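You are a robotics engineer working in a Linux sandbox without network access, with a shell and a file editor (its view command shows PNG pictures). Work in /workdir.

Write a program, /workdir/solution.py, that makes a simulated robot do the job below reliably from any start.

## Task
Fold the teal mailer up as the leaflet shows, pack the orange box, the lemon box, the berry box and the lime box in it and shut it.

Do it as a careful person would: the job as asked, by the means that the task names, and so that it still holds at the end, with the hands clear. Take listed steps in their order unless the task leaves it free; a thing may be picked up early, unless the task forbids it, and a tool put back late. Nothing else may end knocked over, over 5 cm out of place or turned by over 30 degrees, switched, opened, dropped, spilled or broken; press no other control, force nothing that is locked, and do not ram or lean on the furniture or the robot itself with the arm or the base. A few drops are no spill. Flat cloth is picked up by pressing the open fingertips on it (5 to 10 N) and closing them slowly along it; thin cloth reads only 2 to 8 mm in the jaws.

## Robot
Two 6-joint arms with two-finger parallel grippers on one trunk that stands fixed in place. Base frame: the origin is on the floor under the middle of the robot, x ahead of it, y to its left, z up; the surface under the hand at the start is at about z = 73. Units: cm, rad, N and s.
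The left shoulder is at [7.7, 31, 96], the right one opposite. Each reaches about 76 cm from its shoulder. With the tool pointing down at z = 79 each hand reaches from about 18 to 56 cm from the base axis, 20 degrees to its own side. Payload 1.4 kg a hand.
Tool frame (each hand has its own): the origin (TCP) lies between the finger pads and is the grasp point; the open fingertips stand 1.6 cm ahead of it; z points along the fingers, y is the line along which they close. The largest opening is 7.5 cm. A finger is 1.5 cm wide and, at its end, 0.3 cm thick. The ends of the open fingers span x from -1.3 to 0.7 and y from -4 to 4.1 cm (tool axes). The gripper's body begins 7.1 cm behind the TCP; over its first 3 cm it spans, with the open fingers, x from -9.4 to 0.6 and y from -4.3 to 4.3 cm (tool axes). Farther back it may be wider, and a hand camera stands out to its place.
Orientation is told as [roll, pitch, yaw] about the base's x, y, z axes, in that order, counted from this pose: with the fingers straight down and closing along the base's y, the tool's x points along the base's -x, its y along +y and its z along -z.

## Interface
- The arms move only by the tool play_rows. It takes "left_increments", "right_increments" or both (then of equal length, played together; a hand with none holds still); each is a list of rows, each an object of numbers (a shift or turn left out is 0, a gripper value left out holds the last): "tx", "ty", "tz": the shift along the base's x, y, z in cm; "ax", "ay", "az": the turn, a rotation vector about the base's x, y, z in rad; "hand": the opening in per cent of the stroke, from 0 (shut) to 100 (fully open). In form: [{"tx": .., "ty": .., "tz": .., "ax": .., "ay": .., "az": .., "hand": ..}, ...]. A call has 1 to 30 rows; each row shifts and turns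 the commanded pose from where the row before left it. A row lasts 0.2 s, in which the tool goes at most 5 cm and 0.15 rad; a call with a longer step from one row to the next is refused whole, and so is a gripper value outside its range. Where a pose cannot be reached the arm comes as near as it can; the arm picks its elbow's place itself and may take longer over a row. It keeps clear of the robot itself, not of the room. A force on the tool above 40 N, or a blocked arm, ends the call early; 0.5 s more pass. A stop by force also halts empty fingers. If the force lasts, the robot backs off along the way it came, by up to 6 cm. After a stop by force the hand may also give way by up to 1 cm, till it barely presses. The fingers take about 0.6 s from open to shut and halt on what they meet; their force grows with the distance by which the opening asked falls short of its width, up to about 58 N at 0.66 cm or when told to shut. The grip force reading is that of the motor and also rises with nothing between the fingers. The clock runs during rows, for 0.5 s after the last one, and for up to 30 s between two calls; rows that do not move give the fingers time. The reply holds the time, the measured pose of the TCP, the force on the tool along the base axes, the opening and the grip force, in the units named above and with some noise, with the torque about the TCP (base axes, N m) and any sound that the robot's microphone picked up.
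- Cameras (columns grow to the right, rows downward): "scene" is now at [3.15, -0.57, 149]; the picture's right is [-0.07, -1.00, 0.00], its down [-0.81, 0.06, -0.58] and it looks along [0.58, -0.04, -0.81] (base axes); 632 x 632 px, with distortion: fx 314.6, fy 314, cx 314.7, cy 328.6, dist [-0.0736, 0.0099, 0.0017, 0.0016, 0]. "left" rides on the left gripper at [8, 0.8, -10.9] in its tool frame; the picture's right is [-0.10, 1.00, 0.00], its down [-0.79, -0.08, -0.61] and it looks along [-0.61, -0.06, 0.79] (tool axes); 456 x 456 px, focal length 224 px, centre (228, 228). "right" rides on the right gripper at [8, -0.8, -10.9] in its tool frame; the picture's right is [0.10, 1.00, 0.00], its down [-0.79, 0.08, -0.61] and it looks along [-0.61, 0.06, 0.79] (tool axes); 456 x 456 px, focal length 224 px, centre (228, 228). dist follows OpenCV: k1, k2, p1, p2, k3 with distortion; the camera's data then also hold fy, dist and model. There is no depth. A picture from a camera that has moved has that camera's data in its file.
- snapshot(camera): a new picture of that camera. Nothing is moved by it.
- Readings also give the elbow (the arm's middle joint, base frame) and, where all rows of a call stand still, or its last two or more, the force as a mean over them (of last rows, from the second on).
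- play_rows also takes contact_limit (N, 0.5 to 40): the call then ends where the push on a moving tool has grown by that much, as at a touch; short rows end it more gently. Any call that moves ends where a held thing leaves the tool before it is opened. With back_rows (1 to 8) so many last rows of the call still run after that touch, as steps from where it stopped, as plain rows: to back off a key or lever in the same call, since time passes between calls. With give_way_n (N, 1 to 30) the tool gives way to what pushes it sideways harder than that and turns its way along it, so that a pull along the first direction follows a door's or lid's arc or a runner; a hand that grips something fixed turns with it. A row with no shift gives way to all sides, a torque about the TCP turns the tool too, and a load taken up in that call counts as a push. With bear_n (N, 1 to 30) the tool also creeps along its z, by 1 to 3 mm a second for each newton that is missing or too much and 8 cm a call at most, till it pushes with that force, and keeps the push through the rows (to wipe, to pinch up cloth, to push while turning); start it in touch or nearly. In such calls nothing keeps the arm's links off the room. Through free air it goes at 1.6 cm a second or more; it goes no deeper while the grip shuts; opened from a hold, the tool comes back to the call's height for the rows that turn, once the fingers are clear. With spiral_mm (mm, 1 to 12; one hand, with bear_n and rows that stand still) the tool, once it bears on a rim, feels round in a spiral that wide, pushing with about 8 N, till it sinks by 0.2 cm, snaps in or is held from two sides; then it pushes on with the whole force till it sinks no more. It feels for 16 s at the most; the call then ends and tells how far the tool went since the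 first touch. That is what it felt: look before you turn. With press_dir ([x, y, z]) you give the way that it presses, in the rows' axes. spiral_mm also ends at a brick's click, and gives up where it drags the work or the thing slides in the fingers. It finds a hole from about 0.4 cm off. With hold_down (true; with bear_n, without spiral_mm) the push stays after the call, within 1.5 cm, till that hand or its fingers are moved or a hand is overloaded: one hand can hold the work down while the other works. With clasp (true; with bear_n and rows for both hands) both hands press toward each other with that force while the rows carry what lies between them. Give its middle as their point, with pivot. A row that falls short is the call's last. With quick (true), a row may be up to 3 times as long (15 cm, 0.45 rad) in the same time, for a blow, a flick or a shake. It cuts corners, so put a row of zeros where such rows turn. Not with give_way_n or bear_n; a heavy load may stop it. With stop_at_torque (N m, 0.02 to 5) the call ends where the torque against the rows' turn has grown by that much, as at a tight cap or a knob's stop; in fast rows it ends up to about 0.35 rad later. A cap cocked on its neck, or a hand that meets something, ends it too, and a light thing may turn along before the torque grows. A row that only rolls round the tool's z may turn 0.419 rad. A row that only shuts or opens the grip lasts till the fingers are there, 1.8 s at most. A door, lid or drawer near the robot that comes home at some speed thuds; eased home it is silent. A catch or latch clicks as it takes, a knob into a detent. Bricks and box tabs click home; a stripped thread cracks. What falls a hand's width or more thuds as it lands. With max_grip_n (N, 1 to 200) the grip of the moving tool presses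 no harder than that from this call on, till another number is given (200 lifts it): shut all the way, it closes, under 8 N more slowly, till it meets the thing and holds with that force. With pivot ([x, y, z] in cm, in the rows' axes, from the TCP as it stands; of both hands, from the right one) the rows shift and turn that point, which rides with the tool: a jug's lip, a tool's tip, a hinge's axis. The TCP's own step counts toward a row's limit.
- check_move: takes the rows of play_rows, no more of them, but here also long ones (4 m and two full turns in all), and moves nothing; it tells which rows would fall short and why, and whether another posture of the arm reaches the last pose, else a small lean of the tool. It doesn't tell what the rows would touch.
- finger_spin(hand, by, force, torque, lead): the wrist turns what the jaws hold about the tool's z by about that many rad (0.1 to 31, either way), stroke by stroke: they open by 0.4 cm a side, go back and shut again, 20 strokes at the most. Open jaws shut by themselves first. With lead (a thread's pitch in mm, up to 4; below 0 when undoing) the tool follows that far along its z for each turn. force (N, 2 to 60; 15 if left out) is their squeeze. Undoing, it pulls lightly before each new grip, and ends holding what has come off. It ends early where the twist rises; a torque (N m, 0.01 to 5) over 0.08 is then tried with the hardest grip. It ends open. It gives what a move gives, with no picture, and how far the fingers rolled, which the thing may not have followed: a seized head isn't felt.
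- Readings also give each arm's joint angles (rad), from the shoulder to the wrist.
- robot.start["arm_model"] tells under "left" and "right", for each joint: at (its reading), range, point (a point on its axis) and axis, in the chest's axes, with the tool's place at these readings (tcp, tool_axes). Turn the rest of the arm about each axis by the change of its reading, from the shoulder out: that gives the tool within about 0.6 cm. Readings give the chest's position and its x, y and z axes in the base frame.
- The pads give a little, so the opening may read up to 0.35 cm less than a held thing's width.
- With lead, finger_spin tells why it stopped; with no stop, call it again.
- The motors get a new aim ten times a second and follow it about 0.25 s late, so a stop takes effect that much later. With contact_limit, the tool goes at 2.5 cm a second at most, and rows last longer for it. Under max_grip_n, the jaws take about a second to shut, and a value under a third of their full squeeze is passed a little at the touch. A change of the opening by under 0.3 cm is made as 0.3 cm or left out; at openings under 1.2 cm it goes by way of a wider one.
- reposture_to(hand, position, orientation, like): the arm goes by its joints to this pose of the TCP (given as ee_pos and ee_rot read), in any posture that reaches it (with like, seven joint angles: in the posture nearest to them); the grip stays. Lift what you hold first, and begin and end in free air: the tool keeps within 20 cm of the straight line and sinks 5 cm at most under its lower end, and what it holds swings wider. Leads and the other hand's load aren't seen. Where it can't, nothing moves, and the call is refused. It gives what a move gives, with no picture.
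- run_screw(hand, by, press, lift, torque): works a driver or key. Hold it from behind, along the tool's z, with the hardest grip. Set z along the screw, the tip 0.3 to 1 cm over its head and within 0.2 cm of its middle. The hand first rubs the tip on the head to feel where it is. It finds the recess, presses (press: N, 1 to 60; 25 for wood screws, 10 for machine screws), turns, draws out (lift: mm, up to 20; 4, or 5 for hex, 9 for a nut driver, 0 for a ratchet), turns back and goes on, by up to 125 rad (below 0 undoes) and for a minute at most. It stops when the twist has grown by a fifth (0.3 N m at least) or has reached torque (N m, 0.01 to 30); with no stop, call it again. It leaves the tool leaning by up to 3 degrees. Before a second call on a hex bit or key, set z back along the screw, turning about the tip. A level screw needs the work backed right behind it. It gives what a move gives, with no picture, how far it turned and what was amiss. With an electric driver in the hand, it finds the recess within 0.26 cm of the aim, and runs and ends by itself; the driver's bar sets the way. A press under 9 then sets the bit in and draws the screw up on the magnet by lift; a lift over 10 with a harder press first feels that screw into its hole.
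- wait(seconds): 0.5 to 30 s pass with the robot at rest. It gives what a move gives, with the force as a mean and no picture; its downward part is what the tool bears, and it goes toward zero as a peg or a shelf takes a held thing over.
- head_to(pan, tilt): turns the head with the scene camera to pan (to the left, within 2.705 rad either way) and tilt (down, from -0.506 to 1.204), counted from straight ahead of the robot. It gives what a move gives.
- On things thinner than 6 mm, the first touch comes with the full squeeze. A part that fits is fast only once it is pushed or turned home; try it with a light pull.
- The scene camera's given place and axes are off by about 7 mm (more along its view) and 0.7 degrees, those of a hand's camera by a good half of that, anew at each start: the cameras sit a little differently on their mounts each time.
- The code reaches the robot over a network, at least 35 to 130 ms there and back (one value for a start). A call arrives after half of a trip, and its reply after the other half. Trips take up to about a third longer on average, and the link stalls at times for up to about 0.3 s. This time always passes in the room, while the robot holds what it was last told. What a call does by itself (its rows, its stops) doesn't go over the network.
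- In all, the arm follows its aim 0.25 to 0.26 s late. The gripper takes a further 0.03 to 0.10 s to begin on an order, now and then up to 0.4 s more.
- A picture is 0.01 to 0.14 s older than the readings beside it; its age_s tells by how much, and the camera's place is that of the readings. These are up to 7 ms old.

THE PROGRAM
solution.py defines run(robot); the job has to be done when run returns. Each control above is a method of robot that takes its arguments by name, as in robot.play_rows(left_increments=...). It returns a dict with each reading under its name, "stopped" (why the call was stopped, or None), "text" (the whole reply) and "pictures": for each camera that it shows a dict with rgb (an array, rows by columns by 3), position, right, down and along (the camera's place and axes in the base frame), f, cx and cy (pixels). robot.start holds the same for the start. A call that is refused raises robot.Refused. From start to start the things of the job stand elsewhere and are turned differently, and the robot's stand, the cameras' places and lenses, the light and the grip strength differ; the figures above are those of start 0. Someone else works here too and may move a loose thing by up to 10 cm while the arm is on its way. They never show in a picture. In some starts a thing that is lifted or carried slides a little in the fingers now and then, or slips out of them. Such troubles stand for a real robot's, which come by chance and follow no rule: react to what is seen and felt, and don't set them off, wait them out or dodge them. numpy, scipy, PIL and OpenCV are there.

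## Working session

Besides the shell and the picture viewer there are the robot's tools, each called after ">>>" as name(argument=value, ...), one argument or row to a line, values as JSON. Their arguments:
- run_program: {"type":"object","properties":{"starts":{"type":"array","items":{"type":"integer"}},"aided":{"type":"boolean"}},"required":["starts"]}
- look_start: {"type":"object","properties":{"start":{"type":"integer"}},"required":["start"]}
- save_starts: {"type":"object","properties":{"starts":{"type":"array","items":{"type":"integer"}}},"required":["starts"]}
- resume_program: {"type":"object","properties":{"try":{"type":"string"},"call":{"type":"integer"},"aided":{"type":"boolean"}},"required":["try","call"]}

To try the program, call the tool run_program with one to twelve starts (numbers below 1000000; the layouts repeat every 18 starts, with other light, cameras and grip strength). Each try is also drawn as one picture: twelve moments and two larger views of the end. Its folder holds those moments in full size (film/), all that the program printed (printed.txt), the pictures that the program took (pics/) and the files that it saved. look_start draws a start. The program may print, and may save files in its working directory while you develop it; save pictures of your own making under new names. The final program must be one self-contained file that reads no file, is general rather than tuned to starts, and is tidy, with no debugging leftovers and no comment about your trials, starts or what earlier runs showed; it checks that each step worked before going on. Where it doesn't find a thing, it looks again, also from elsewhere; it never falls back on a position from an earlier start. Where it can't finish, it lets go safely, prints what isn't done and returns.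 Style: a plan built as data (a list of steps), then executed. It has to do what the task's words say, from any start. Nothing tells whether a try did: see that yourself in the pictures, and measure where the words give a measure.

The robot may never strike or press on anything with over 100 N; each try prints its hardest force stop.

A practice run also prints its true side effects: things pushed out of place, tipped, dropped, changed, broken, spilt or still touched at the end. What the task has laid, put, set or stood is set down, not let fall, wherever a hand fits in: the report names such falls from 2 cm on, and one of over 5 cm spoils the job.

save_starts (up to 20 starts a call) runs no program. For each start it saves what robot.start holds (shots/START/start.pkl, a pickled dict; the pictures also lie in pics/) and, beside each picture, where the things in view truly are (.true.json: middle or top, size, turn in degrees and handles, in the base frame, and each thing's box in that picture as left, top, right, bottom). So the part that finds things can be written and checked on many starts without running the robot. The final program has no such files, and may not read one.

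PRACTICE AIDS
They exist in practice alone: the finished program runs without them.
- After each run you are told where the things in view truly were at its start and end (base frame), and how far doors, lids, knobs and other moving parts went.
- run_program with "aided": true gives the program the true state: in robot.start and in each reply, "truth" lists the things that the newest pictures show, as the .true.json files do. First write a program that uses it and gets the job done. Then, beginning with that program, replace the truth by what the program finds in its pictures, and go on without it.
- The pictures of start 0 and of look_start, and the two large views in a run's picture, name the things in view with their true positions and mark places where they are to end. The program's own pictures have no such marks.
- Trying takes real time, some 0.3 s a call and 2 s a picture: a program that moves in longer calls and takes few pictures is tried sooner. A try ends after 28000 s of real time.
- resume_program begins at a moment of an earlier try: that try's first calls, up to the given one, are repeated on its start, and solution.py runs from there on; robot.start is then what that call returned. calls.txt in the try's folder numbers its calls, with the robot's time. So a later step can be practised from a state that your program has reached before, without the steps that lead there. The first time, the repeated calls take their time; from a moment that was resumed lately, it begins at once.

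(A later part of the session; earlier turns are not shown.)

```bash
cd /workdir; cat src/a_geom.py src/c_robot.py
```

```text
import copy
import itertools
import re
from collections import Counter, namedtuple
from contextlib import contextmanager, suppress

import cv2
import numpy as np
from scipy.ndimage import map_coordinates
from scipy.optimize import least_squares
from scipy.signal import find_peaks
from scipy.spatial import cKDTree
from scipy.spatial.transform import Rotation

SIDES = {"left": -1, "right": 1}        # sign of each hand's side along the mailer's length
TABLE_Z = 73.0
UP = np.array([0.0, 0.0, 1.0])


class Trouble(Exception):
    """A step could not be done."""


# ---------------------------------------------------------------- geometry

def turn(vector):
    return cv2.Rodrigues(np.asarray(vector, float))[0]


def turn_vector(matrix):
    return Rotation.from_matrix(matrix).as_rotvec()


def about(axis, degrees):
    return turn(np.asarray(axis, float) * np.radians(degrees))


def unit(vector):
    vector = np.asarray(vector, float)
    return vector / np.linalg.norm(vector, axis=-1, keepdims=True)


def wrap(degrees, period=360.0):
    return (degrees + period / 2) % period - period / 2


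FINGERS_DOWN = np.diag([-1.0, 1.0, -1.0])


def read_rotation(angles):
    return Rotation.from_euler("xyz", angles).as_matrix() @ FINGERS_DOWN


# ---------------------------------------------------------------- the mailer
# Flat coordinates (cm): u along the floor's length, v toward the lid, w out of the inner face.

CARD = 0.16
WALL = 5.0              # height of the walls
HALF_V = 4.89           # creases of the front and back wall
EAR_U = 8.05            # creases of the ears
SIDE_U = 8.28           # creases of the outer side walls
LID_U = 7.46            # creases of the lid's wings
LID = 9.58              # depth of the lid


def _panels():
    """name: (parent, point on the crease, crease axis, outline), parents first."""
    def both(half):
        return half + [(-u, v) for u, v in reversed(half)]

    notch = [(1.1 * np.cos(a), -9.9 + 1.05 * np.sin(a)) for a in np.radians([70, 35, 0])]
    panels = {
        "floor": (None, (0, 0), (1, 0), both([(SIDE_U, -HALF_V), (SIDE_U, HALF_V)])),
        "front": ("floor", (0, -HALF_V), (-1, 0), both(notch + [(EAR_U, -9.9), (EAR_U, -HALF_V)])),
        "back": ("floor", (0, HALF_V), (1, 0), both([(EAR_U, HALF_V), (EAR_U, 9.89)])),
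        "lid": ("back", (0, 9.89), (1, 0), both([(LID_U, 9.89), (LID_U, 19.47)])),
        "tuck": ("lid", (0, 19.47), (1, 0),
                 both([(7.0, 19.47), (7.0, 22.0), (6.75, 22.95), (6.0, 23.7), (5.0, 23.95)])),
    }
    ear = [(EAR_U, 5.08), (12.15, 5.08), (12.5, 5.45), (12.5, 8.05), (10.2, 9.6), (EAR_U, 9.72)]
    right = {
        "front ear": ("front", EAR_U, [(u, -v) for u, v in reversed(ear)]),
        "back ear": ("back", EAR_U, ear),
        "outer": ("floor", SIDE_U, [(SIDE_U, -4.9), (13.29, -4.9), (13.29, 4.9), (SIDE_U, 4.9)]),
        "rim": ("{} outer", 13.29, [(13.29, -4.65), (13.76, -4.65), (13.76, 4.65), (13.29, 4.65)]),
        "inner": ("{} rim", 13.76, [(13.76, -4.62), (18.58, -4.32), (18.58, 4.32), (13.76, 4.62)]),
        "wing": ("lid", LID_U, [(LID_U, 10.0), (8.7, 10.5), (9.7, 11.3), (10.7, 12.5),
                                (11.58, 14.1), (11.58, 17.6), (LID_U, 19.0)]),
    }
    for side, s in SIDES.items():
        for name, (parent, crease, outline) in right.items():
            outline = [(s * u, v) for u, v in outline][::s]
            panels[f"{side} {name}"] = (parent.format(side), (s * crease, 0), (0, -s), outline)
    return {name: (parent, np.r_[point, 0.0], np.r_[axis, 0.0], np.c_[outline, np.zeros(len(outline))])
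            for name, (parent, point, axis, outline) in panels.items()}


PANELS = _panels()
PLACE = ("x", "y", "yaw")


class Mailer:
    """Where the mailer lies (x, y, yaw) and how far each crease is folded, all angles in degrees."""

    def __init__(self, values):
        self.values = {name: 0.0 for name in PANELS if name != "floor"} | values

    def __getitem__(self, key):
        return self.values[key]

    def but(self, changes):
        return Mailer(self.values | changes)

    def moved(self, keys, steps):
        return self.but({key: self[key] + step for key, step in zip(keys, steps)})

    @property
    def axes(self):
        return about(UP, self["yaw"])

    @property
    def origin(self):
        return np.array([self["x"], self["y"], TABLE_Z])

    def place(self, point):
        """From the mailer's axes (u, v, height over the table) to the base frame."""
        return np.asarray(point, float) @ self.axes.T + self.origin

    def local(self, point):
        return (np.asarray(point, float) - self.origin) @ self.axes

    def frames(self):
        """For each panel, the rotation and shift that take its flat coordinates to the base frame."""
        frames = {"floor": (self.axes, self.origin + UP * CARD / 2)}
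        for name, (parent, point, axis, _) in PANELS.items():
            if parent:
                rot, shift = frames[parent]
                fold = about(axis, self[name])
                frames[name] = (rot @ fold, shift + rot @ (point - fold @ point))
        return frames

    def outlines(self):
        return {name: PANELS[name][3] @ rot.T + shift for name, (rot, shift) in self.frames().items()}


# ---------------------------------------------------------------- arm kinematics

JOINTS = [0, 1, 3, 4, 5, 6]


class Chain:
    """The six joints of one arm."""

    def __init__(self, start, side):
        model = start["arm_model"][side]
        chest = np.array(start["chest position"], float)
        self.zero = np.array(model["at"])[JOINTS]
        self.limits = np.array(model["range"])[JOINTS]
        self.points = np.array(model["point"])[JOINTS] + chest
        self.axes = unit(np.array(model["axis"])[JOINTS])
        self.tcp = np.array(model["tcp"]) + chest
        self.tool = Rotation.from_matrix(np.array(model["tool_axes"]).T).as_matrix()

    def adjusted(self, offsets, shift, tilt):
        """This chain with offsets in its joints, and with its shoulder shifted and tilted."""
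        chain, rot, shoulder = copy.copy(self), turn(np.r_[tilt, 0.0]), self.points[0]
        chain.zero, chain.axes, chain.tool = self.zero - offsets, self.axes @ rot.T, rot @ self.tool
        chain.points, chain.tcp = ((p - shoulder) @ rot.T + shoulder + shift for p in (self.points, self.tcp))
        return chain

    def links(self, q):
        """The TCP, the tool's axes, and a point and the direction of each joint's axis."""
        rot, shift, points, axes = np.eye(3), np.zeros(3), [], []
        for point, axis, angle in zip(self.points, self.axes, q - self.zero):
            points.append(rot @ point + shift)
            axes.append(rot @ axis)
            step = turn(axis * angle)
            shift = shift + rot @ (point - step @ point)
            rot = rot @ step
        return rot @ self.tcp + shift, rot @ self.tool, np.array(points), np.array(axes)

    def pose(self, q):
        return self.links(q)[:2]

    def solve(self, position, rotation, q, lever=20.0):
        """Joint angles near q for a pose, and by how much (cm) they miss it."""
        for _ in range(60):
            tcp, tool, points, axes = self.links(q)
            miss = np.r_[position - tcp, lever * cv2.Rodrigues(rotation @ tool.T)[0].ravel()]
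            if np.linalg.norm(miss) < 0.005:
                break
            jac = np.vstack([np.cross(axes, tcp - points).T, lever * axes.T])
            step = np.linalg.solve(jac.T @ jac + 0.5 * np.eye(6), jac.T @ miss)
            q = q + step * min(1.0, 0.4 / np.abs(step).max())
        return q, np.linalg.norm(miss)


# ---------------------------------------------------------------- the arms

TIP = np.array([0.0, 0.0, 1.6])                 # end of the shut fingers, tool frame
STROKE = 7.5
STIFFNESS = np.array([80.0, 70.0, 80.0, 10.0, 10.0, 10.0])              # N m / rad
FRICTION = np.array([0.004, 0.014, 0.0125, 0.009, 0.007, 0.0065])       # rad that a joint trails by
BACKLASH = np.array([0.0025, 0.001, 0.001, 0.001, 0.0017, 0.0015])      # rad that a link trails its motor by
SAG = np.array([0.0, -0.005, 0.003, 0.003, 0.0, 0.0])
BODY = np.array([14.8, 85.0])                                           # the robot's body ends at this x and z
BALLS = np.array([(x, side * y, z, radius) for side in (-1, 1) for x, y, z, radius in (
    (9.1, 1, -13.8, 2.8), (-8.5, 5.2, -7.5, 3), (-1.7, 2.7, -6, 5.6), (-4.4, 0, -16, 6))])       # a hand, from its fingertip
LEAST_ELBOW = 0.35                                                      # rad; a straighter arm is too soft
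LANDING = 1.0                                                           # height from which fingers sink slowly
MIDDLE = np.array([0.6, 0.6, 1.6, 0.9, 1.57, 0.0])                      # a posture to start searches from


class Pose:
    """Where the fingertip is to be, the tool's axes, and the force (N) and torque (N cm) it is to exert there.

    pace is the way (cm) per row on the straight line to this pose; with None the joints swing straight there.
    """

    def __init__(self, tip, axes, force=(0, 0, 0), opening=None, pace=2.0):
        self.tip, self.axes, self.opening, self.pace = np.array(tip, float), axes, opening, pace
        self.force = np.r_[force, np.zeros(6 - len(force))]

    def shifted(self, shift, force=(0, 0, 0), opening=None, pace=2.0):
        return Pose(self.tip + shift, self.axes, force, opening, pace)

    @property
    def room(self):
        """How much nearer to the robot's body the hand may come."""
        beyond = np.maximum((self.tip + BALLS[:, :3] @ self.axes.T)[:, ::2] - BODY, 0)
        return (np.linalg.norm(beyond, axis=1) - BALLS[:, 3]).min() - 1.8

    def backed(self, way):
        """This pose drawn back along the fingers, as far as the robot's body allows."""
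        shift = -way * self.axes[:, 2]
        shift[0] = max(shift[0], min(-self.room, 0))
        return self.shifted(shift, opening=self.opening)

    def swung(self):
        return self.shifted(0, opening=self.opening, pace=None)

    def toward(self, other, share):
        axes = turn(share * turn_vector(other.axes @ self.axes.T)) @ self.axes
        return Pose(self.tip + share * (other.tip - self.tip), axes,
                    self.force + share * (other.force - self.force), other.opening)

    def rows_to(self, other, pace):
        """How many rows the way to another pose takes."""
        angle = np.linalg.norm(turn_vector(other.axes @ self.axes.T))
        return max(np.linalg.norm(other.tip - self.tip) / pace, angle / min(0.13, 0.04 + 0.045 * pace),
                   np.linalg.norm(other.force[:3] - self.force[:3]) / 8)


class Arm:
    """One arm: its calibration, its readings and what it was last told."""

    def __init__(self, start, side):
        self.side, self.chain = side, Chain(start, side)
        self.true, self.mount, self.limits = self.chain, np.zeros(6), self.chain.limits.copy()
        self.limits[2, 0] = LEAST_ELBOW
        self.read(start)
        self.rest_here()
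        self.aim, self.aim_known = self.told, True

    def read(self, reply):
        self.joints = np.array(reply[f"{self.side}_joint angles"], float)[JOINTS]
        self.opening = reply[f"{self.side}_opening"]
        self.told = (np.array(reply[f"{self.side}_ee_pos"], float), read_rotation(reply[f"{self.side}_ee_rot"]))

    def rest_here(self):
        """Give up the arm's goal for its present place."""
        self.wanted, self.lead, self.trim = self.joints.copy(), np.zeros(6), np.zeros(6)
        self.force = np.zeros(6)

    def pose_at(self, joints):
        tcp, axes = self.true.pose(joints)
        return Pose(tcp + axes @ TIP, axes)

    @property
    def pose(self):
        return self.pose_at(self.joints)

    @property
    def goal(self):
        return self.pose_at(self.wanted).shifted(0, self.force)

    def solve(self, pose, near=None, margin=0.03):
        """The joint readings for a pose, or None where it is out of reach."""
        q, miss = self.true.solve(pose.tip - pose.axes @ TIP, pose.axes, MIDDLE if near is None else near)
        low, high = self.limits.T
        return q if miss < 0.05 and (q > low + margin).all() and (q < high - margin).all() else None

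    def reaches(self, poses, margin=0.1):
        return all(pose.room > 0 and self.solve(pose, margin=margin) is not None for pose in poses)

    def easy_axes(self, points):
        """The most upright axes, the camera toward the shoulder, in which the fingertip gets to all the points."""
        away = np.mean(points, 0) - self.chain.points[0]
        yaw = np.degrees(np.arctan2(-away[1], -away[0]))
        for pitch in (0, 10, 20, 30, 38, 45, 52):
            axes = tool_axes(yaw, pitch)
            if self.reaches((Pose(point, axes) for point in points), 0.2):
                break
        return axes

    def tip_jacobian(self, joints):
        tcp, tool, points, axes = self.true.links(joints)
        return np.c_[np.cross(axes, tcp + tool @ TIP - points), axes].T

    @property
    def bend(self):
        """By how much the joints give way to the force that the arm is to exert."""
        return self.tip_jacobian(self.wanted).T @ self.force / 100 / STIFFNESS

    def shares(self, first, last):
        """How far each row goes along a straight way; rows are short where the fingers come down on the table."""
        count = 1 + int(first.rows_to(last, last.pace))
        high, low = (pose.tip[2] - TABLE_Z - abs(pose.axes[2, 1]) * self.opening / 2 for pose in (first, last))
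        if low > LANDING or high - low < 0.45 * count:
            return np.arange(1, count + 1) / count
        split = max(high - LANDING, 0) / (high - low)
        return np.r_[np.linspace(0, split, 1 + int(np.ceil(split * count)))[1:],
                     np.linspace(split, 1, 2 + int((1 - split) * (high - low) / 0.4))[1:]]

    def track(self, poses):
        """(joints, force, opening) for each row of the way through the poses."""
        rows, last, joints = [], self.goal, self.wanted
        for pose in poses:
            if pose.pace is None:
                first, joints = joints, self.reach(pose)
                way = [self.pose_at(first + k / 8 * (joints - first)) for k in range(9)]
                count = 1 + int(8 * max(a.rows_to(b, 4.0) for a, b in zip(way, way[1:])))
                rows += [(first + k / count * (joints - first), pose.force, pose.opening) for k in range(1, count + 1)]
            else:
                for share in self.shares(last, pose):
                    between = last.toward(pose, share)
                    joints = self.reach(between, joints)
                    rows.append((joints, between.force, between.opening))
            last = pose
        return rows

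    def reach(self, pose, near=None):
        """The joint readings for a pose; at the end of a joint's range the hand leans a little instead."""
        def misses(joints):
            reached = self.pose_at(joints)
            return np.r_[reached.tip - pose.tip, 2 * turn_vector(reached.axes @ pose.axes.T)]

        joints = self.solve(pose, near)
        if joints is None:
            low, high = self.limits.T + [[0.03], [-0.03]]
            guess, _ = self.true.solve(pose.tip - pose.axes @ TIP, pose.axes, MIDDLE if near is None else near)
            joints = least_squares(misses, np.clip(guess, low, high), bounds=(low, high), max_nfev=12).x
            if np.linalg.norm(misses(joints)) > 0.45:
                raise Trouble(f"the {self.side} hand cannot reach {pose.tip.round(1)}")
        return joints

    def advance(self, joints, force):
        """Move the aim so that the joints come to these angles against friction and a force; gives the step."""
        self.lead = np.clip(self.lead + 3 * (joints - self.wanted), -FRICTION, FRICTION)
        self.wanted, self.force = joints, force
        low, high = self.chain.limits.T
        aim = self.chain.pose(np.clip(joints + self.lead + self.trim + self.bend - SAG, low + 0.01, high - 0.01))
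        return self.aim_at(aim)

    def guess_aim(self):
        """Where the robot aims after a stop: at the arm's place, less what a push has sprung back by since."""
        sprung = 0.55 * np.clip(self.bend, -FRICTION, FRICTION)
        self.aim, self.aim_known = self.chain.pose(self.joints + sprung), False

    def aim_at(self, aim):
        step = np.r_[aim[0] - self.aim[0], turn_vector(aim[1] @ self.aim[1].T)]
        self.aim = aim
        return step


def increments(step, parts, opening=None):
    """The rows that make a step (shift and turn) in equal parts."""
    row = dict(zip(("tx", "ty", "tz", "ax", "ay", "az"), map(float, step / parts)))
    return [row if opening is None else row | {"hand": float(np.clip(100 * opening / STROKE, 0, 100))}] * parts


def row_at(rows, share):
    """The row of (joints, force, opening) at a share of the way through a track."""
    place = max(share * len(rows) - 1, 0)
    (joints, force, _), after = rows[int(place)], rows[min(int(np.ceil(place)), len(rows) - 1)]
    return joints + place % 1 * (after[0] - joints), force + place % 1 * (after[1] - force), after[2]


class Rig:
    """The robot: moves the calibrated arms and takes pictures."""

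    def __init__(self, robot):
        self.robot = robot
        self.arms = {side: Arm(robot.start, side) for side in SIDES}
        self.errors = np.zeros(40)          # of the scene camera and of both arms, as calibrated
        self.reply, self.clicks = robot.start, 0

    def take(self, reply):
        self.reply = reply
        self.clicks += "click" in str(reply.get("heard"))
        for arm in self.arms.values():
            arm.read(reply)

    def play(self, tracks, holding=False, **options):
        """Play rows of (joints, force, opening), for one arm or for both at once."""
        count = max(len(rows) for rows in tracks.values())
        waiting = [{side: row_at(rows, (k + 1) / count) for side, rows in tracks.items()} for k in range(count)]
        while waiting:
            played, done = {side: [] for side in tracks}, []
            for number, rows in enumerate(waiting):
                if len(done) > 24:
                    break
                steps = {side: self.arms[side].advance(*row[:2]) for side, row in rows.items()}
                parts = 1 + int(max(max(np.linalg.norm(s[:3]) / 4.9, np.linalg.norm(s[3:]) / 0.148)
                                    for s in steps.values()))
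                done += [number + 1] * parts
                for side, step in steps.items():
                    played[side] += increments(step, parts, rows[side][2])
            self.take(self.robot.play_rows(**{f"{side}_increments": rows for side, rows in played.items()}, **options))
            stop = self.reply["stopped"]
            if stop:
                self.recover(tracks)
                if holding or "left the tool" not in stop:
                    for side in tracks:
                        self.arms[side].rest_here()
                    raise Trouble(f"a move was cut short: {stop}")
                waiting = waiting[done[int(re.search(r"row (\d+)", stop).group(1)) - 1] - 1:]
            elif "out of reach" in self.reply["text"]:
                raise Trouble("a pose was out of reach")
            else:
                waiting = waiting[done[-1]:]

    def recover(self, moving):
        """A stop leaves both arms aiming at where they are: have one that stood still take up its push again."""
        for arm in self.arms.values():
            arm.guess_aim()
        for side, arm in self.arms.items():
            if side not in moving and arm.force.any():
                self.play({side: [(arm.wanted, arm.force * share, None) for share in (0.5, 1)]})

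    def move(self, side, *poses, **options):
        self.move_both({side: poses}, **options)

    def wait(self, seconds):
        self.take(self.robot.wait(seconds=seconds))

    def move_both(self, paths, **options):
        for side, poses in paths.items():
            if poses[0].pace is None:
                self.arms[side].trim = np.zeros(6)
        self.play({side: self.arms[side].track(poses) for side, poses in paths.items()}, **options)

    def move_together(self, stages):
        """Move hands through lists of poses, stage by stage, so that they begin and end each stage at once."""
        for paths in zip(*stages.values()):
            self.move_both(dict(zip(stages, paths)))

    def settle(self, *sides, within=0.12, tries=3):
        """Take out what the free hands still miss their goals by."""
        for _ in range(tries):
            arms = [self.arms[side] for side in sides]
            arms = [arm for arm in arms if np.linalg.norm(arm.pose.tip - arm.goal.tip) > within]
            if not arms:
                return
            for arm in arms:
                miss = arm.wanted - arm.joints
                moving = np.abs(miss) > 0.0015
                arm.trim = np.clip(np.where(moving, arm.trim + miss * 0.8, arm.trim), -2 * FRICTION, 2 * FRICTION)
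                arm.lead = np.where(moving & (miss * arm.lead < 0), 0.6 * FRICTION * np.sign(miss), arm.lead)
            self.play({arm.side: [(arm.wanted, arm.force, None)] for arm in arms})

    def follow(self, side, poses):
        """Lead a hand through poses under a load, making up for each miss by force; gives the force added last."""
        extra = np.zeros(3)
        for pose in poses:
            pose.force[:3] += extra
            self.move(side, pose)
            extra = np.clip(extra + 1.3 * (pose.tip - self.arms[side].pose.tip), -3, 3)
        return extra

    def lower(self, side):
        """Let a hand down till it touches something."""
        way = self.arms[side].pose.tip[2] - TABLE_Z - 1.2
        self.take(self.robot.play_rows(**{f"{side}_increments": [{"tz": -way / 12}] * 12}, contact_limit=6))
        self.recover(SIDES)

    def free(self, side):
        """Ease off, open the jaws a little and draw a hand back from wherever it is."""
        arm = self.arms[side]
        rows = increments(arm.aim_at(arm.told), 8, arm.opening + 2) + increments(arm.pose.backed(8).tip - arm.pose.tip + 2 * UP, 5)
        self.take(self.robot.play_rows(**{f"{side}_increments": rows}))
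        arm.rest_here()
        arm.guess_aim()
        if self.reply["stopped"]:
            self.recover([side])

    def aim_anew(self, side):
        """Have the robot take a free hand's place for its aim."""
        arm = self.arms[side]
        arm.rest_here()
        arm.aim, arm.aim_known = arm.told, True
        self.take(self.robot.reposture_to(hand=side, position=list(self.reply[f"{side}_ee_pos"]), like=list(
            self.reply[f"{side}_joint angles"]), orientation=list(self.reply[f"{side}_ee_rot"])))

    def look(self, camera):
        reply = self.robot.snapshot(camera=camera)
        self.clicks += "click" in str(reply.get("heard"))
        view = View(camera, reply["pictures"][camera])
        if camera in self.arms:
            view.ride_on(self.arms[camera])
        self.place_camera(view)
        return view

    def place_camera(self, view):
        """Put a view's camera where the calibration has it."""
        position, axes = view.told
        if view.camera in self.arms:
            arm = self.arms[view.camera]
            tcp, tool = arm.true.pose(view.joints)
            view.position, view.axes = tcp + tool @ (position + arm.mount[:3]), tool @ turn(arm.mount[3:]) @ axes
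        else:
            view.position, view.axes = position + self.errors[:3], turn(self.errors[3:6]) @ axes


def tool_axes(yaw, pitch=0.0, lean=0.0, toward=0.0):
    """Fingers down with the camera on the side `yaw`, that side dipped by `pitch`, then leaned to point `toward`."""
    side = about(UP, toward) @ [1.0, 0.0, 0.0]
    return about(np.cross(side, UP), lean) @ about(UP, yaw) @ about([0, 1, 0], pitch) @ np.diag([1.0, -1.0, -1.0])


class Stance:
    """A way to hold a hand at the mailer. Places and angles are written for the right hand, mirrored for the left."""

    def __init__(self, mailer, side, yaw=0.0, pitch=0.0, lean=0.0, toward=90.0):
        sign, axes = SIDES[side], tool_axes(yaw, pitch, lean, toward)
        self.origin, self.frame = mailer.origin, mailer.axes * [sign, 1, 1]
        self.axes = self.frame @ axes * [1, sign, 1]
        self.corner = 0.55 * np.clip(pitch / 10, -1, 1) * self.axes[:, 0]      # the fingertip's lower corner
        self.across = -self.frame @ axes[:, 1]

    def at(self, point, force=(0, 0, 0), opening=None, pace=2.0, finger=0.0):
        """The pose with the fingertip, or a finger that far along the jaws' line, at a point (u, v, height)."""
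        lever, force = self.corner + finger * self.across, self.frame @ np.asarray(force, float)
        return Pose(self.origin + self.frame @ np.asarray(point, float) - lever, self.axes,
                    np.r_[force, np.cross(lever, force)], opening, pace)
```

```bash
cd /workdir; cat src/d_cal.py src/d_watch.py src/f_pack.py; diff -r bak/src_163 src
```

```text
FINGERTIPS = np.array([[0.5, -4.03, 1.6], [0.5, 4.03, 1.6]])      # open, tool frame


def fingertip_misses(views):
    """Where the open fingertips show in one hand's pictures, as a function of its camera's mount error."""
    view = copy.copy(views[0])
    bright = np.max([other.smooth.max(2) for other in views], 0)
    position, axes = view.position, view.axes = view.told
    found = []
    for tip in FINGERTIPS:
        column, row = view.project(tip).astype(int)
        patch = cv2.resize(bright[row - 20:row + 40, column - 30:column + 30], None, fx=4, fy=4)
        dark = np.percentile(patch, 3)
        mask = patch < dark + 0.4 * (np.percentile(patch[:120], 50) - dark)
        _, labels, stats, _ = cv2.connectedComponentsWithStats(mask.astype(np.uint8))
        rows, columns = np.nonzero(labels == 1 + stats[1:, cv2.CC_STAT_AREA].argmax())
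        top = np.array([columns[rows < rows.min() + 8].mean(), rows.min()])
        found.append((top + 0.5) / 4 - 0.5 + [column - 30, row - 20])

    def misses(mount):
        view.position, view.axes = position + mount[:3], turn(mount[3:]) @ axes
        return (view.project(FINGERTIPS) - found).ravel()

    return misses


def calibrate(rig, sightings):
    """Fit the arms' and cameras' errors to pictures of the flat blank; gives the blank's last place.

    Each sighting is a list of the blank's rough place and the views of it there.
    """
    arms, views = list(rig.arms.values()), [view for _, *views in sightings for view in views]
    tips = [fingertip_misses([view for view in views if view.camera == arm.side]) for arm in arms]
    per_arm = np.r_[[0.02] * 6, 0.8, 0.5, 0.4, 0.012, 0.012, [0.3] * 3, [0.006] * 3]
    spreads = np.r_[[0.6] * 3, [0.01] * 3, per_arm, per_arm, [3.0, 3.0, 5.0] * len(sightings)]

    def unpack(x):
        rig.errors = x[:40]
        for arm, errors in zip(arms, x[6:40].reshape(2, -1)):
            arm.true, arm.mount = arm.chain.adjusted(errors[:6], errors[6:9], errors[9:11]), errors[11:]
        for view in views:
            rig.place_camera(view)
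        return [moved for (mailer, *seen), shift in zip(sightings, x[40:].reshape(-1, 3))
                for moved in [mailer.moved(PLACE, shift)] * len(seen)]

    def fingertips(_):
        return np.concatenate([4 * soften(misses(arm.mount), 1.5) for arm, misses in zip(arms, tips)])

    reaches = [8, 4, 2.5, 2] if rig.errors.any() else [24, 14, 8, 4, 2.5, 2]
    x, misses = fit_outline(views, unpack, np.r_[rig.errors, np.zeros(len(spreads) - 40)], spreads, reaches, fingertips)
    return unpack(x)[-1], misses


# ---------------------------------------------------------------- keeping track of things

CENTRE = np.array([0.0, 6.0, 0.15])     # middle of the flat blank's upper face
SURVEY = [((0, 0, 17), (-90, 0, 0, 0)), ((10, 0, 12), (30, 20, 0, 0)), ((6, -2, 11), (-120, 0, 25, 180))]
FREE_GRIP = 30


def stands(mailer, side):
    """Whether a side wall stays up by itself, which it does only with its tabs in their slots."""
    return mailer[f"{side} outer"] > 76


class Watcher:
    """Knows where the mailer, the boxes and the table are, and where the hands wait."""

    def __init__(self, robot):
        self.rig = Rig(robot)
        self.mailer = self.table = self.scene = self.holder = None
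        self.boxes, self.sightings = {}, []
        self.touching, self.lifted, self.rubbed, self.clicked, self.latched = set(), set(), set(), set(), set()

    def wait_at(self, poses):
        arms = self.rig.arms
        paths = {side: [pose] for side, pose in poses.items()
                 if arms[side].goal.rows_to(pose, 1) > 1 or arms[side].opening < STROKE - 0.5}
        if paths:
            self.rig.move_both(paths, max_grip_n=FREE_GRIP)
        for side in poses:
            if not arms[side].aim_known:
                self.rig.aim_anew(side)

    def rest(self, *sides):
        """Take hands out of the scene camera's view of the table."""
        self.wait_at({side: Pose([27, -41 * SIDES[side], 99], tool_axes(-135 * SIDES[side]), opening=STROKE, pace=None)
                      for side in sides})

    def lookout(self, side):
        """The pose from which a hand's camera sees the mailer end on."""
        return Stance(self.table.places["upright"], side, -15, 35).at([20, -3, 16], opening=STROKE, pace=None)

    def look_out(self, *sides):
        self.wait_at({side: self.lookout(side) for side in sides})

    def survey(self):
        """Look at the flat blank from all round, and calibrate the arms and cameras on it."""
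        rig = self.rig
        self.rest(*SIDES)
        for pan in (0, 0.3, -0.3):
            rig.take(rig.robot.head_to(pan=pan, tilt=1.0))
            self.scene = rig.look("scene")
            self.mailer, share = find_blank(self.scene)
            if share > 0.5:
                break
        else:
            raise Trouble("the flat mailer does not show")
        x, y, _ = self.mailer.place(CENTRE)
        middle, views = Mailer({"x": np.clip(x - 6, 35, 41), "y": np.clip(y, -8, 8), "yaw": -90}), [self.scene]
        for side, arm in rig.arms.items():
            poses = [Stance(middle, side, *stance).at(point, opening=STROKE, pace=None) for point, stance in SURVEY]
            for pose in poses + ([self.lookout(side)] if self.table else []):
                if arm.solve(pose) is not None:
                    rig.move(side, pose)
                    views.append(rig.look(side))
            self.rest(side)
        self.confirm()
        self.mailer, _ = calibrate(rig, self.sightings + [[self.mailer, *views]])
        self.sightings.append([self.mailer, *views])
        self.boxes = find_boxes(self.scene)
        self.table = self.table or Table(self.scene, self.mailer, self.boxes)

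    def confirm(self):
        """Make sure that the mailer still lies where it was last seen."""
        teal = cv2.erode(np.uint8(self.scene.cyan > TEAL), np.ones((3, 3))) & self.scene.cover(self.mailer)
        if (teal & (self.rig.look("scene").yellow > WOOD)).sum() > 0.05 * teal.sum():
            raise Trouble("the mailer has moved")

    def see(self, expected):
        """Find the mailer anew, knowing which creases have been worked on and what they should have come to."""
        self.look_out(*SIDES)
        views = [self.rig.look(camera) for camera in ("scene", *SIDES)]
        fixed = [f"{side} {part}" for side in self.latched for part in ("outer", "rim", "inner", "front ear", "back ear")]
        fixed += ["front", "back"] * (len(self.latched) == 2)
        self.scene, self.mailer = views[0], fit_mailer(views, self.mailer, expected, dict.fromkeys(fixed, 90.0))
        standing = {side for side in SIDES if stands(self.mailer, side)}
        self.mailer = self.mailer.but({f"{side} {part}": 90.0 for side in standing for part in ("rim", "inner")})
        self.latched = standing & self.clicked


# ---------------------------------------------------------------- packing

PITCH = 37          # of a hand that sets a box into the mailer
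CARRY = 2.8         # height at which a box travels over the table
HOVER = 6           # height from which a hand comes down on a box
BACK = 0.7          # a box is set this much toward the back wall, to leave room for the tuck flap
WING_ROOM = 5.6     # a packed box farther than this from the middle is in a wing's way

# For each box in turn: its place along the mailer, the place where it comes down, its tilt, and its drop,
# which keeps the finger clear of its neighbour.
BERTHS = [(-5.05, -4.6, -13, 0), (-1.8, 0.2, 0, 1.1), (1.4, 3.1, 0, 1.1), (4.85, 5.45, 13, 0.9)]


class Grip(namedtuple("Grip", "side pitch twist")):
    """A way to take a box; jaws that are twisted against it turn it as they shut."""

    def on(self, box):
        return box_grip(Box(box.bottom, box.axes @ about(UP, self.twist)), self.pitch)


def area(mailer, us, vs):
    return mailer.place([(us[0], vs[0], 0), (us[1], vs[0], 0), (us[1], vs[1], 0), (us[0], vs[1], 0)])


class Packer(Folder):
    """Moves the boxes: out of the way while the mailer is folded, then into it."""

    def __init__(self, robot):
        super().__init__(robot)
        self.row, self.packed, self.carrying, self.failed = [], (), None, Counter()

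    def busy_cells(self):
        """The part of the table that the mailer and the hands working on it still need."""
        flat, upright = self.table.places.values()
        mailer, polygons = self.mailer, [area(upright, (-25.5, 25.5), (-5, 6)), area(upright, (-19, 19), (-11, 11))]
        if mailer["right outer"] > 45:
            return self.table.cover([area(mailer, (-15, 15), (-20, 10))], 0)
        way = [mailer]
        if mailer["back"] < 45:
            polygons += [area(flat, (-21, 21), (-11, 25)), area(flat, (0, 25.5), (8, 26))]
            while offset(way[-1], flat) > 0.1:
                steps = np.array([next_stop(way[-1], flat)[key] - way[-1][key] for key in PLACE])
                way += [way[-1].moved(PLACE, steps * share) for share in (0.25, 0.5, 0.75, 1)]
        return self.table.cover(polygons, 0) | self.table.cover([o for stop in way for o in stop.outlines().values()], 2)

    def allows(self, grip, box):
        pose = grip.on(box)
        return self.table.has_room(pose) and self.rig.arms[grip.side].reaches([pose, pose.shifted(HOVER * UP)])

    def grips(self, box, pitches=(PITCH,), twists=(0,)):
        """The grips by which a box can be taken, best first; one that has failed twice comes last."""
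        sides = sorted(SIDES, key=lambda side: SIDES[side] * box.bottom[1])
        grips = (Grip(side, pitch, twist + half) for side, twist, pitch, half in itertools.product(sides, twists, pitches, (0, 180)))
        return (grip for grip in sorted(grips, key=lambda grip: self.failed[grip] // 2) if self.allows(grip, box))

    def in_the_way(self):
        busy = self.busy_cells()
        return [name for name, box in self.boxes.items() if name not in self.packed and (
            (self.table.cover([footprint(box, (-0.6, -0.6))], 0) & busy).any()
            or len(self.latched) == 2 and not any(self.grips(box)))]

    def parking_for(self, name):
        """A grip on a box and the pose that sets it on a free spot from which it can be packed later, or None."""
        box, middle = self.boxes[name], self.table.places["upright"]["y"]
        others = [footprint(other, (1, 2.5)) for key, other in self.boxes.items() if key != name and key not in self.packed]
        free = self.table.top & ~self.busy_cells() & ~self.table.cover(others, 0)
        spots = [Box(np.array([x, middle + sign * u, TABLE_Z]), about(UP, 180))
                 for x in np.arange(34, 60, 2.0) for u in np.arange(22, 46, 1.0) for sign in (-1, 1)]
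        spots = [spot for spot in spots if free[self.table.cover([footprint(spot, (0.7, 0.7))], 0)].all() and any(self.grips(spot))]
        spots.sort(key=lambda spot: abs(spot.bottom[0] - 38) + abs(spot.bottom[1]))
        grips = {}
        for grip in self.grips(box, (PITCH, 24, 12, 44, 0, -22), (0, 15, -15, 30, -30)):
            grips.setdefault((grip.side, grip.pitch), grip)
        for grip, spot, half in itertools.product(grips.values(), spots, (0, 180)):
            if SIDES[grip.side] * (spot.bottom[1] - middle) < 0 and self.allows(grip._replace(twist=half), spot):
                return grip, grip._replace(twist=half).on(spot)
        return None

    def find_boxes(self):
        """Find the boxes on the table; for those that do not show, look with the hands' cameras too."""
        self.rest(*SIDES)
        self.boxes = find_boxes(self.rig.look("scene"))
        for (x, y), side in itertools.product(((34, 26), (44, 12), (30, 38)), SIDES):
            if all(name in self.boxes or name in self.packed for name in BOXES):
                return
            self.rig.move(side, Pose([x, -y * SIDES[side], 98], tool_axes(180, 15), pace=None))
            self.boxes = find_boxes(self.rig.look("scene")) | find_boxes(self.rig.look(side)) | self.boxes
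            self.rest(side)

    def look_close(self, name, side, pose):
        """Find a box with a hand's camera, from above a pose at the box."""
        self.rig.move(side, self.lookout(side), pose.shifted(HOVER * UP, opening=STROKE, pace=None))
        view = self.rig.look(side)
        box, score = fit_lying(view, colour_maps(view), name, self.boxes[name], 1.6)
        if score < BOX_SHOWS:
            raise Trouble(f"the {name} box is not where it was")
        return box

    def draw_near(self, name):
        """Draw a box that no hand can grip toward the robot with a fingertip."""
        top = self.boxes[name].bottom + BOX[2] * UP
        side = "left" if top[1] > 0 else "right"
        shift = self.table.places["upright"].place([26 * SIDES[side], 1, BOX[2]]) - top
        way = np.outer(np.linspace(0, np.clip(np.linalg.norm(shift), 3, 9), 4), unit(shift))
        axes = self.rig.arms[side].easy_axes(top + way)
        top = self.look_close(name, side, Pose(top, axes)).bottom + BOX[2] * UP
        self.stroke({side: (top + way, axes)}, 5)

    def take(self, name, grip):
        """Look at a box from close by, grip it and lift it."""
        rig, side = self.rig, grip.side
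        self.failed[grip] += 1
        pose = grip.on(self.look_close(name, side, grip.on(self.boxes[name])))
        rig.move(side, pose.shifted(2.5 * UP, opening=5.6 + abs(wrap(grip.twist, 180)) / 17))
        rig.settle(side)
        rig.move(side, pose.shifted(0, pace=1.0))
        rig.settle(side)
        rig.move(side, *[pose.shifted(0, opening=0)] * 8, max_grip_n=15)
        self.carrying = side
        self.check_hold()
        rig.move(side, pose.shifted(CARRY * UP), holding=True)
        self.failed.clear()

    def check_hold(self):
        if abs(self.rig.arms[self.carrying].opening - BOX[1] + 0.1) > 0.4:
            self.carrying = None
            raise Trouble("the box is not in the jaws")

    def release(self, side, pose, opening, *way):
        self.rig.move(side, *[pose.shifted(0, opening=opening)] * 3, *way)
        self.carrying = None

    def park(self):
        """Move one of the boxes that are in the way."""
        names = self.in_the_way()
        for name in names:
            found = self.parking_for(name)
            if found:
                return self.move_box(name, *found)
        return self.draw_near(names[0])

    def move_box(self, name, grip, put):
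        rig, side = self.rig, grip.side
        self.take(name, grip)
        rig.move(side, *level_way(rig.arms[side], put.shifted(CARRY * UP)), holding=True)
        rig.settle(side)
        rig.move(side, put.shifted(0, -UP, pace=0.6), holding=True)
        self.release(side, put, 5, put.shifted(HOVER * UP))

    def hold_on(self, name, side, box):
        """How a box that should be in this place sits in the jaws: its bottom and axes in the tool's frame."""
        view, hand = self.rig.look(OTHER[side]), self.rig.arms[side].pose
        seen, score = fit_box(view, colour_maps(view), name, lambda x: Box(
            box.bottom + box.axes @ [x[0], 0, x[1]], box.axes @ about([0, 1, 0], x[2])), [1.5, 1, 15])
        box = seen if score > 0.18 else box
        return (box.bottom - hand.tip) @ hand.axes, hand.axes.T @ box.axes

    def pack(self, name):
        """Take a box, bring it down into the mailer beside the row of packed ones, and close the row up with it."""
        rig, mailer, grip = self.rig, self.mailer, name in self.boxes and next(self.grips(self.boxes[name]), None)
        if not grip:
            raise Trouble(f"the {name} box does not show within reach")
        side, (u, entry, tilt, drop) = grip.side, BERTHS[len(self.row)]
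        arm, sign, edge = rig.arms[side], SIDES[side], np.sign(tilt) * BOX[1] / 2
        held = Grip(side, PITCH, 0).on(Box(np.zeros(3), np.eye(3)))
        offset, attitude = -held.tip @ held.axes, held.axes.T

        def over(u, v, height, pace=2.0):
            axes = mailer.axes @ about([0, 1, 0], -tilt) @ about(UP, -90)
            bottom, hand = mailer.place([u - edge, v + 0.2, CARD + height]) + edge * axes[:, 1], axes @ attitude.T
            return Pose(bottom - hand @ offset, hand, pace=pace)

        self.take(name, grip)
        self.look_out(OTHER[side])
        rig.move(side, *level_way(arm, over(19 * sign, -1.5, CARRY)), over(14 * sign, -1.5, 6.4), over(entry, -1, 6.4, 3), holding=True)
        self.check_hold()
        mailer = refit_place(rig.look(side), mailer)
        offset, attitude = self.hold_on(name, side, Box(arm.pose.tip + arm.pose.axes @ offset, arm.pose.axes @ attitude))
        rig.move(side, over(entry, 0, 5.5), over(entry, 0, 2.4), holding=True)
        rig.settle(side)
        rig.move(side, over(entry, 0, 1.1, 0.5), over(u, BACK, 1.1, 0.4), holding=True)
        rig.settle(side)
        rig.move(side, over(u, BACK, drop, 0.4), holding=True)
        self.release(side, over(u, BACK, drop), 3.7, over(u - tilt / 28, BACK, drop + 2.5, 1), over(u - tilt / 28, -2, drop + 7))

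    def look_inside(self):
        """See how the boxes lie in the mailer; they have been packed in their order."""
        self.row = boxes_in(self.scene, self.mailer)[:len(BOXES)]
        self.packed = BOXES[:len(self.row)]

    def stray(self):
        """The packed box that leaves too little room for a wing or the next box, and where it belongs; or None."""
        if self.row and self.row[0] < -WING_ROOM:
            return self.row[0], BERTHS[0][0] + 0.2
        if self.row and self.row[-1] > (WING_ROOM if len(self.row) == len(BOXES) else BERTHS[len(self.row)][1] - BOX[1] - 0.4):
            return self.row[-1], BERTHS[len(self.row) - 1][0]
        return None

    def close_row(self):
        """Draw a packed box to its place with a fingertip on its top."""
        first, last = self.stray()
        side = "left" if first + last < 0 else "right"
        first, last = np.array([first, last + 0.3 * np.sign(last - first)]) * SIDES[side] + 0.7 * (abs(first) < 3.5)
        stance, top = Stance(self.mailer, side, -90, PITCH, np.interp(min(first, last), (1, 5), (28, 4)), 180), CARD + BOX[2]
        with self.gripping(OTHER[side]):
            self.approach({side: [stance.at([first, 0.2, 5], opening=0).backed(6), stance.at([first, 0.2, top + 1])]})
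            self.rig.move(side, stance.at([first, 0.2, top], -4 * UP, pace=0.4))
            self.rig.follow(side, [stance.at([u, 0.2, top], -4 * UP, pace=0.4) for u in np.linspace(first, last, 4)[1:]])
            self.withdraw(side)


def offset(mailer, place):
    """How far a mailer is from a place, counting three degrees as a centimetre."""
    return max(abs(mailer["x"] - place["x"]), abs(mailer["y"] - place["y"]), abs(wrap(mailer["yaw"] - place["yaw"])) / 3)


def level_way(arm, last):
    """Poses on to one at about the same height, turning the way round that the arm's joints allow."""
    first, start, end = arm.goal, arm.wanted, arm.reach(last)
    poses = [arm.pose_at(start + share * (end - start)) for share in np.linspace(0, 1, 7)[1:]]
    for pose, share in zip(poses, np.linspace(0, 1, 7)[1:]):
        heading = [np.degrees(np.arctan2(p.axes[1, 1], p.axes[0, 1])) for p in (first, pose, last)]
        ends = [Pose(p.tip, about(UP, heading[1] - yaw) @ p.axes) for p, yaw in ((first, heading[0]), (last, heading[2]))]
        level = ends[0].toward(ends[1], share)
        pose.tip, pose.axes, pose.pace = level.tip, level.axes, 3.0
    return poses
diff -r bak/src_163/b_xboxes.py src/b_xboxes.py
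121d120
<         first = np.clip(min(back - 25.5, max(35.5, front + 12.5)), 31, 43)
123,125c122,123
<         cramped = first <= 33.5
<         self.places = {name: Mailer({"x": x, "y": y, "yaw": yaw}) for name, x, yaw in (
<             ("first", first + 0.8 * cramped, -90.0 + 30 * cramped), ("flat", min(first, 35.5), -90.0), ("upright", 41.5, -90.0))}
---
>         self.places = {name: Mailer({"x": x, "y": y, "yaw": -90.0})
>                        for name, x in (("flat", np.clip(back - 25.5, 31, 35.5)), ("upright", 41.5))}
diff -r bak/src_163/e_job.py src/e_job.py
18a19,20
> UNDER_FRONT = [(0, 9.2, -7.8, 0, -90, 0, 56, 180), (10, 8.4, -8.2, 0.3, -90, 0, 57, 180), (25, 7.3, -8.5, 0.8, -90, 0, 58, 180),
>                (55, 6.6, -8.6, 0.8, -90, 5, 58, 180)]
293a296,311
>     def slip_under(self, panel, keys):
>         """Slip a finger in under a raised flap, and on under the wall that it hangs from, and bring that wall up."""
>         stance, (_, u, v, *_) = Stance(self.mailer, "right", *keys[0][4:]), keys[0]
>         self.approach({"right": [stance.at([u + 6, v, 6], opening=0), stance.at([u + 5, v, 1])]})
>         self.rig.move("right", stance.at([u + 5, v, 0.25], -UP, pace=0.4), stance.at([u + 2.4, v, 0.25], -UP, pace=0.6),
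>                       *arc(self.mailer, "right", panel, keys, 0, keys[-1][0], 0.15))
> 
>     def raise_front(self):
>         self.lifted.discard("right front ear")
>         with self.holding("left", *ON_FLOOR_BACK):
>             self.slip_under("front", UNDER_FRONT)
>             self.rig.wait(3)
>             way = arc(self.mailer, "right", "front", UNDER_FRONT, 55, 20)
>             self.rig.move("right", *way, way[-1].shifted(self.mailer.axes @ [7, -1, 1]))
>             self.look_out("right")
> 
295,296c313
<         """Slip a finger in under the raised wing and bring up the back wall by the lid."""
<         rig, mailer, stance = self.rig, self.mailer, Stance(self.mailer, "right", -90, 0, 55, 180)
---
>         rig, mailer = self.rig, self.mailer
298,300c315
<             self.approach({"right": [stance.at([14.5, 14.5, 6], opening=0), stance.at([13.5, 14.5, 1])]})
<             rig.move("right", stance.at([13.5, 14.5, 0.25], -UP, pace=0.4), stance.at([11, 14.5, 0.25], -UP, pace=0.6),
<                      *arc(mailer, "right", "back", UNDER_LID, 0, 95, 0.15))
---
>             self.slip_under("back", UNDER_LID)
diff -r bak/src_163/f_pack.py src/f_pack.py
36c36
<         first, flat, upright = self.table.places.values()
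---
>         flat, upright = self.table.places.values()
43,46c43,45
<             for place in (first, flat):
<                 while offset(way[-1], place) > 0.1:
<                     steps = np.array([next_stop(way[-1], place)[key] - way[-1][key] for key in PLACE])
<                     way += [way[-1].moved(PLACE, steps * share) for share in (0.25, 0.5, 0.75, 1)]
---
>             while offset(way[-1], flat) > 0.1:
>                 steps = np.array([next_stop(way[-1], flat)[key] - way[-1][key] for key in PLACE])
>                 way += [way[-1].moved(PLACE, steps * share) for share in (0.25, 0.5, 0.75, 1)]
diff -r bak/src_163/g_plan.py src/g_plan.py
49a50,52
> EAR = Step("lift the right front ear's edge", (Job.lift_edge, ["right"], "right front ear", (EAR_U, -6.75), 0, 4.45, 8, 42),
>            lambda job, _: "right front ear" in job.lifted or job.mailer["right front ear"] > 13, {"right front ear": 15},
>            (slide("upright", 2),), 12)
73c76
<     slide("first"),
---
>     slide("flat"),
76,77d78
<     fold("lift the front wall's edge", (Job.lift_edge, ["right"], "front", (3, -HALF_V), -90, 5.0),
<          {"front": 15}, {"front": 18}, (slide("first", 2),), 14, 0.4),
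82a84
>     fold("raise the front wall", (Job.raise_front,), {"front": 16}, {"front": 28, "right front ear": 18}, (slide("upright"), EAR)),
```

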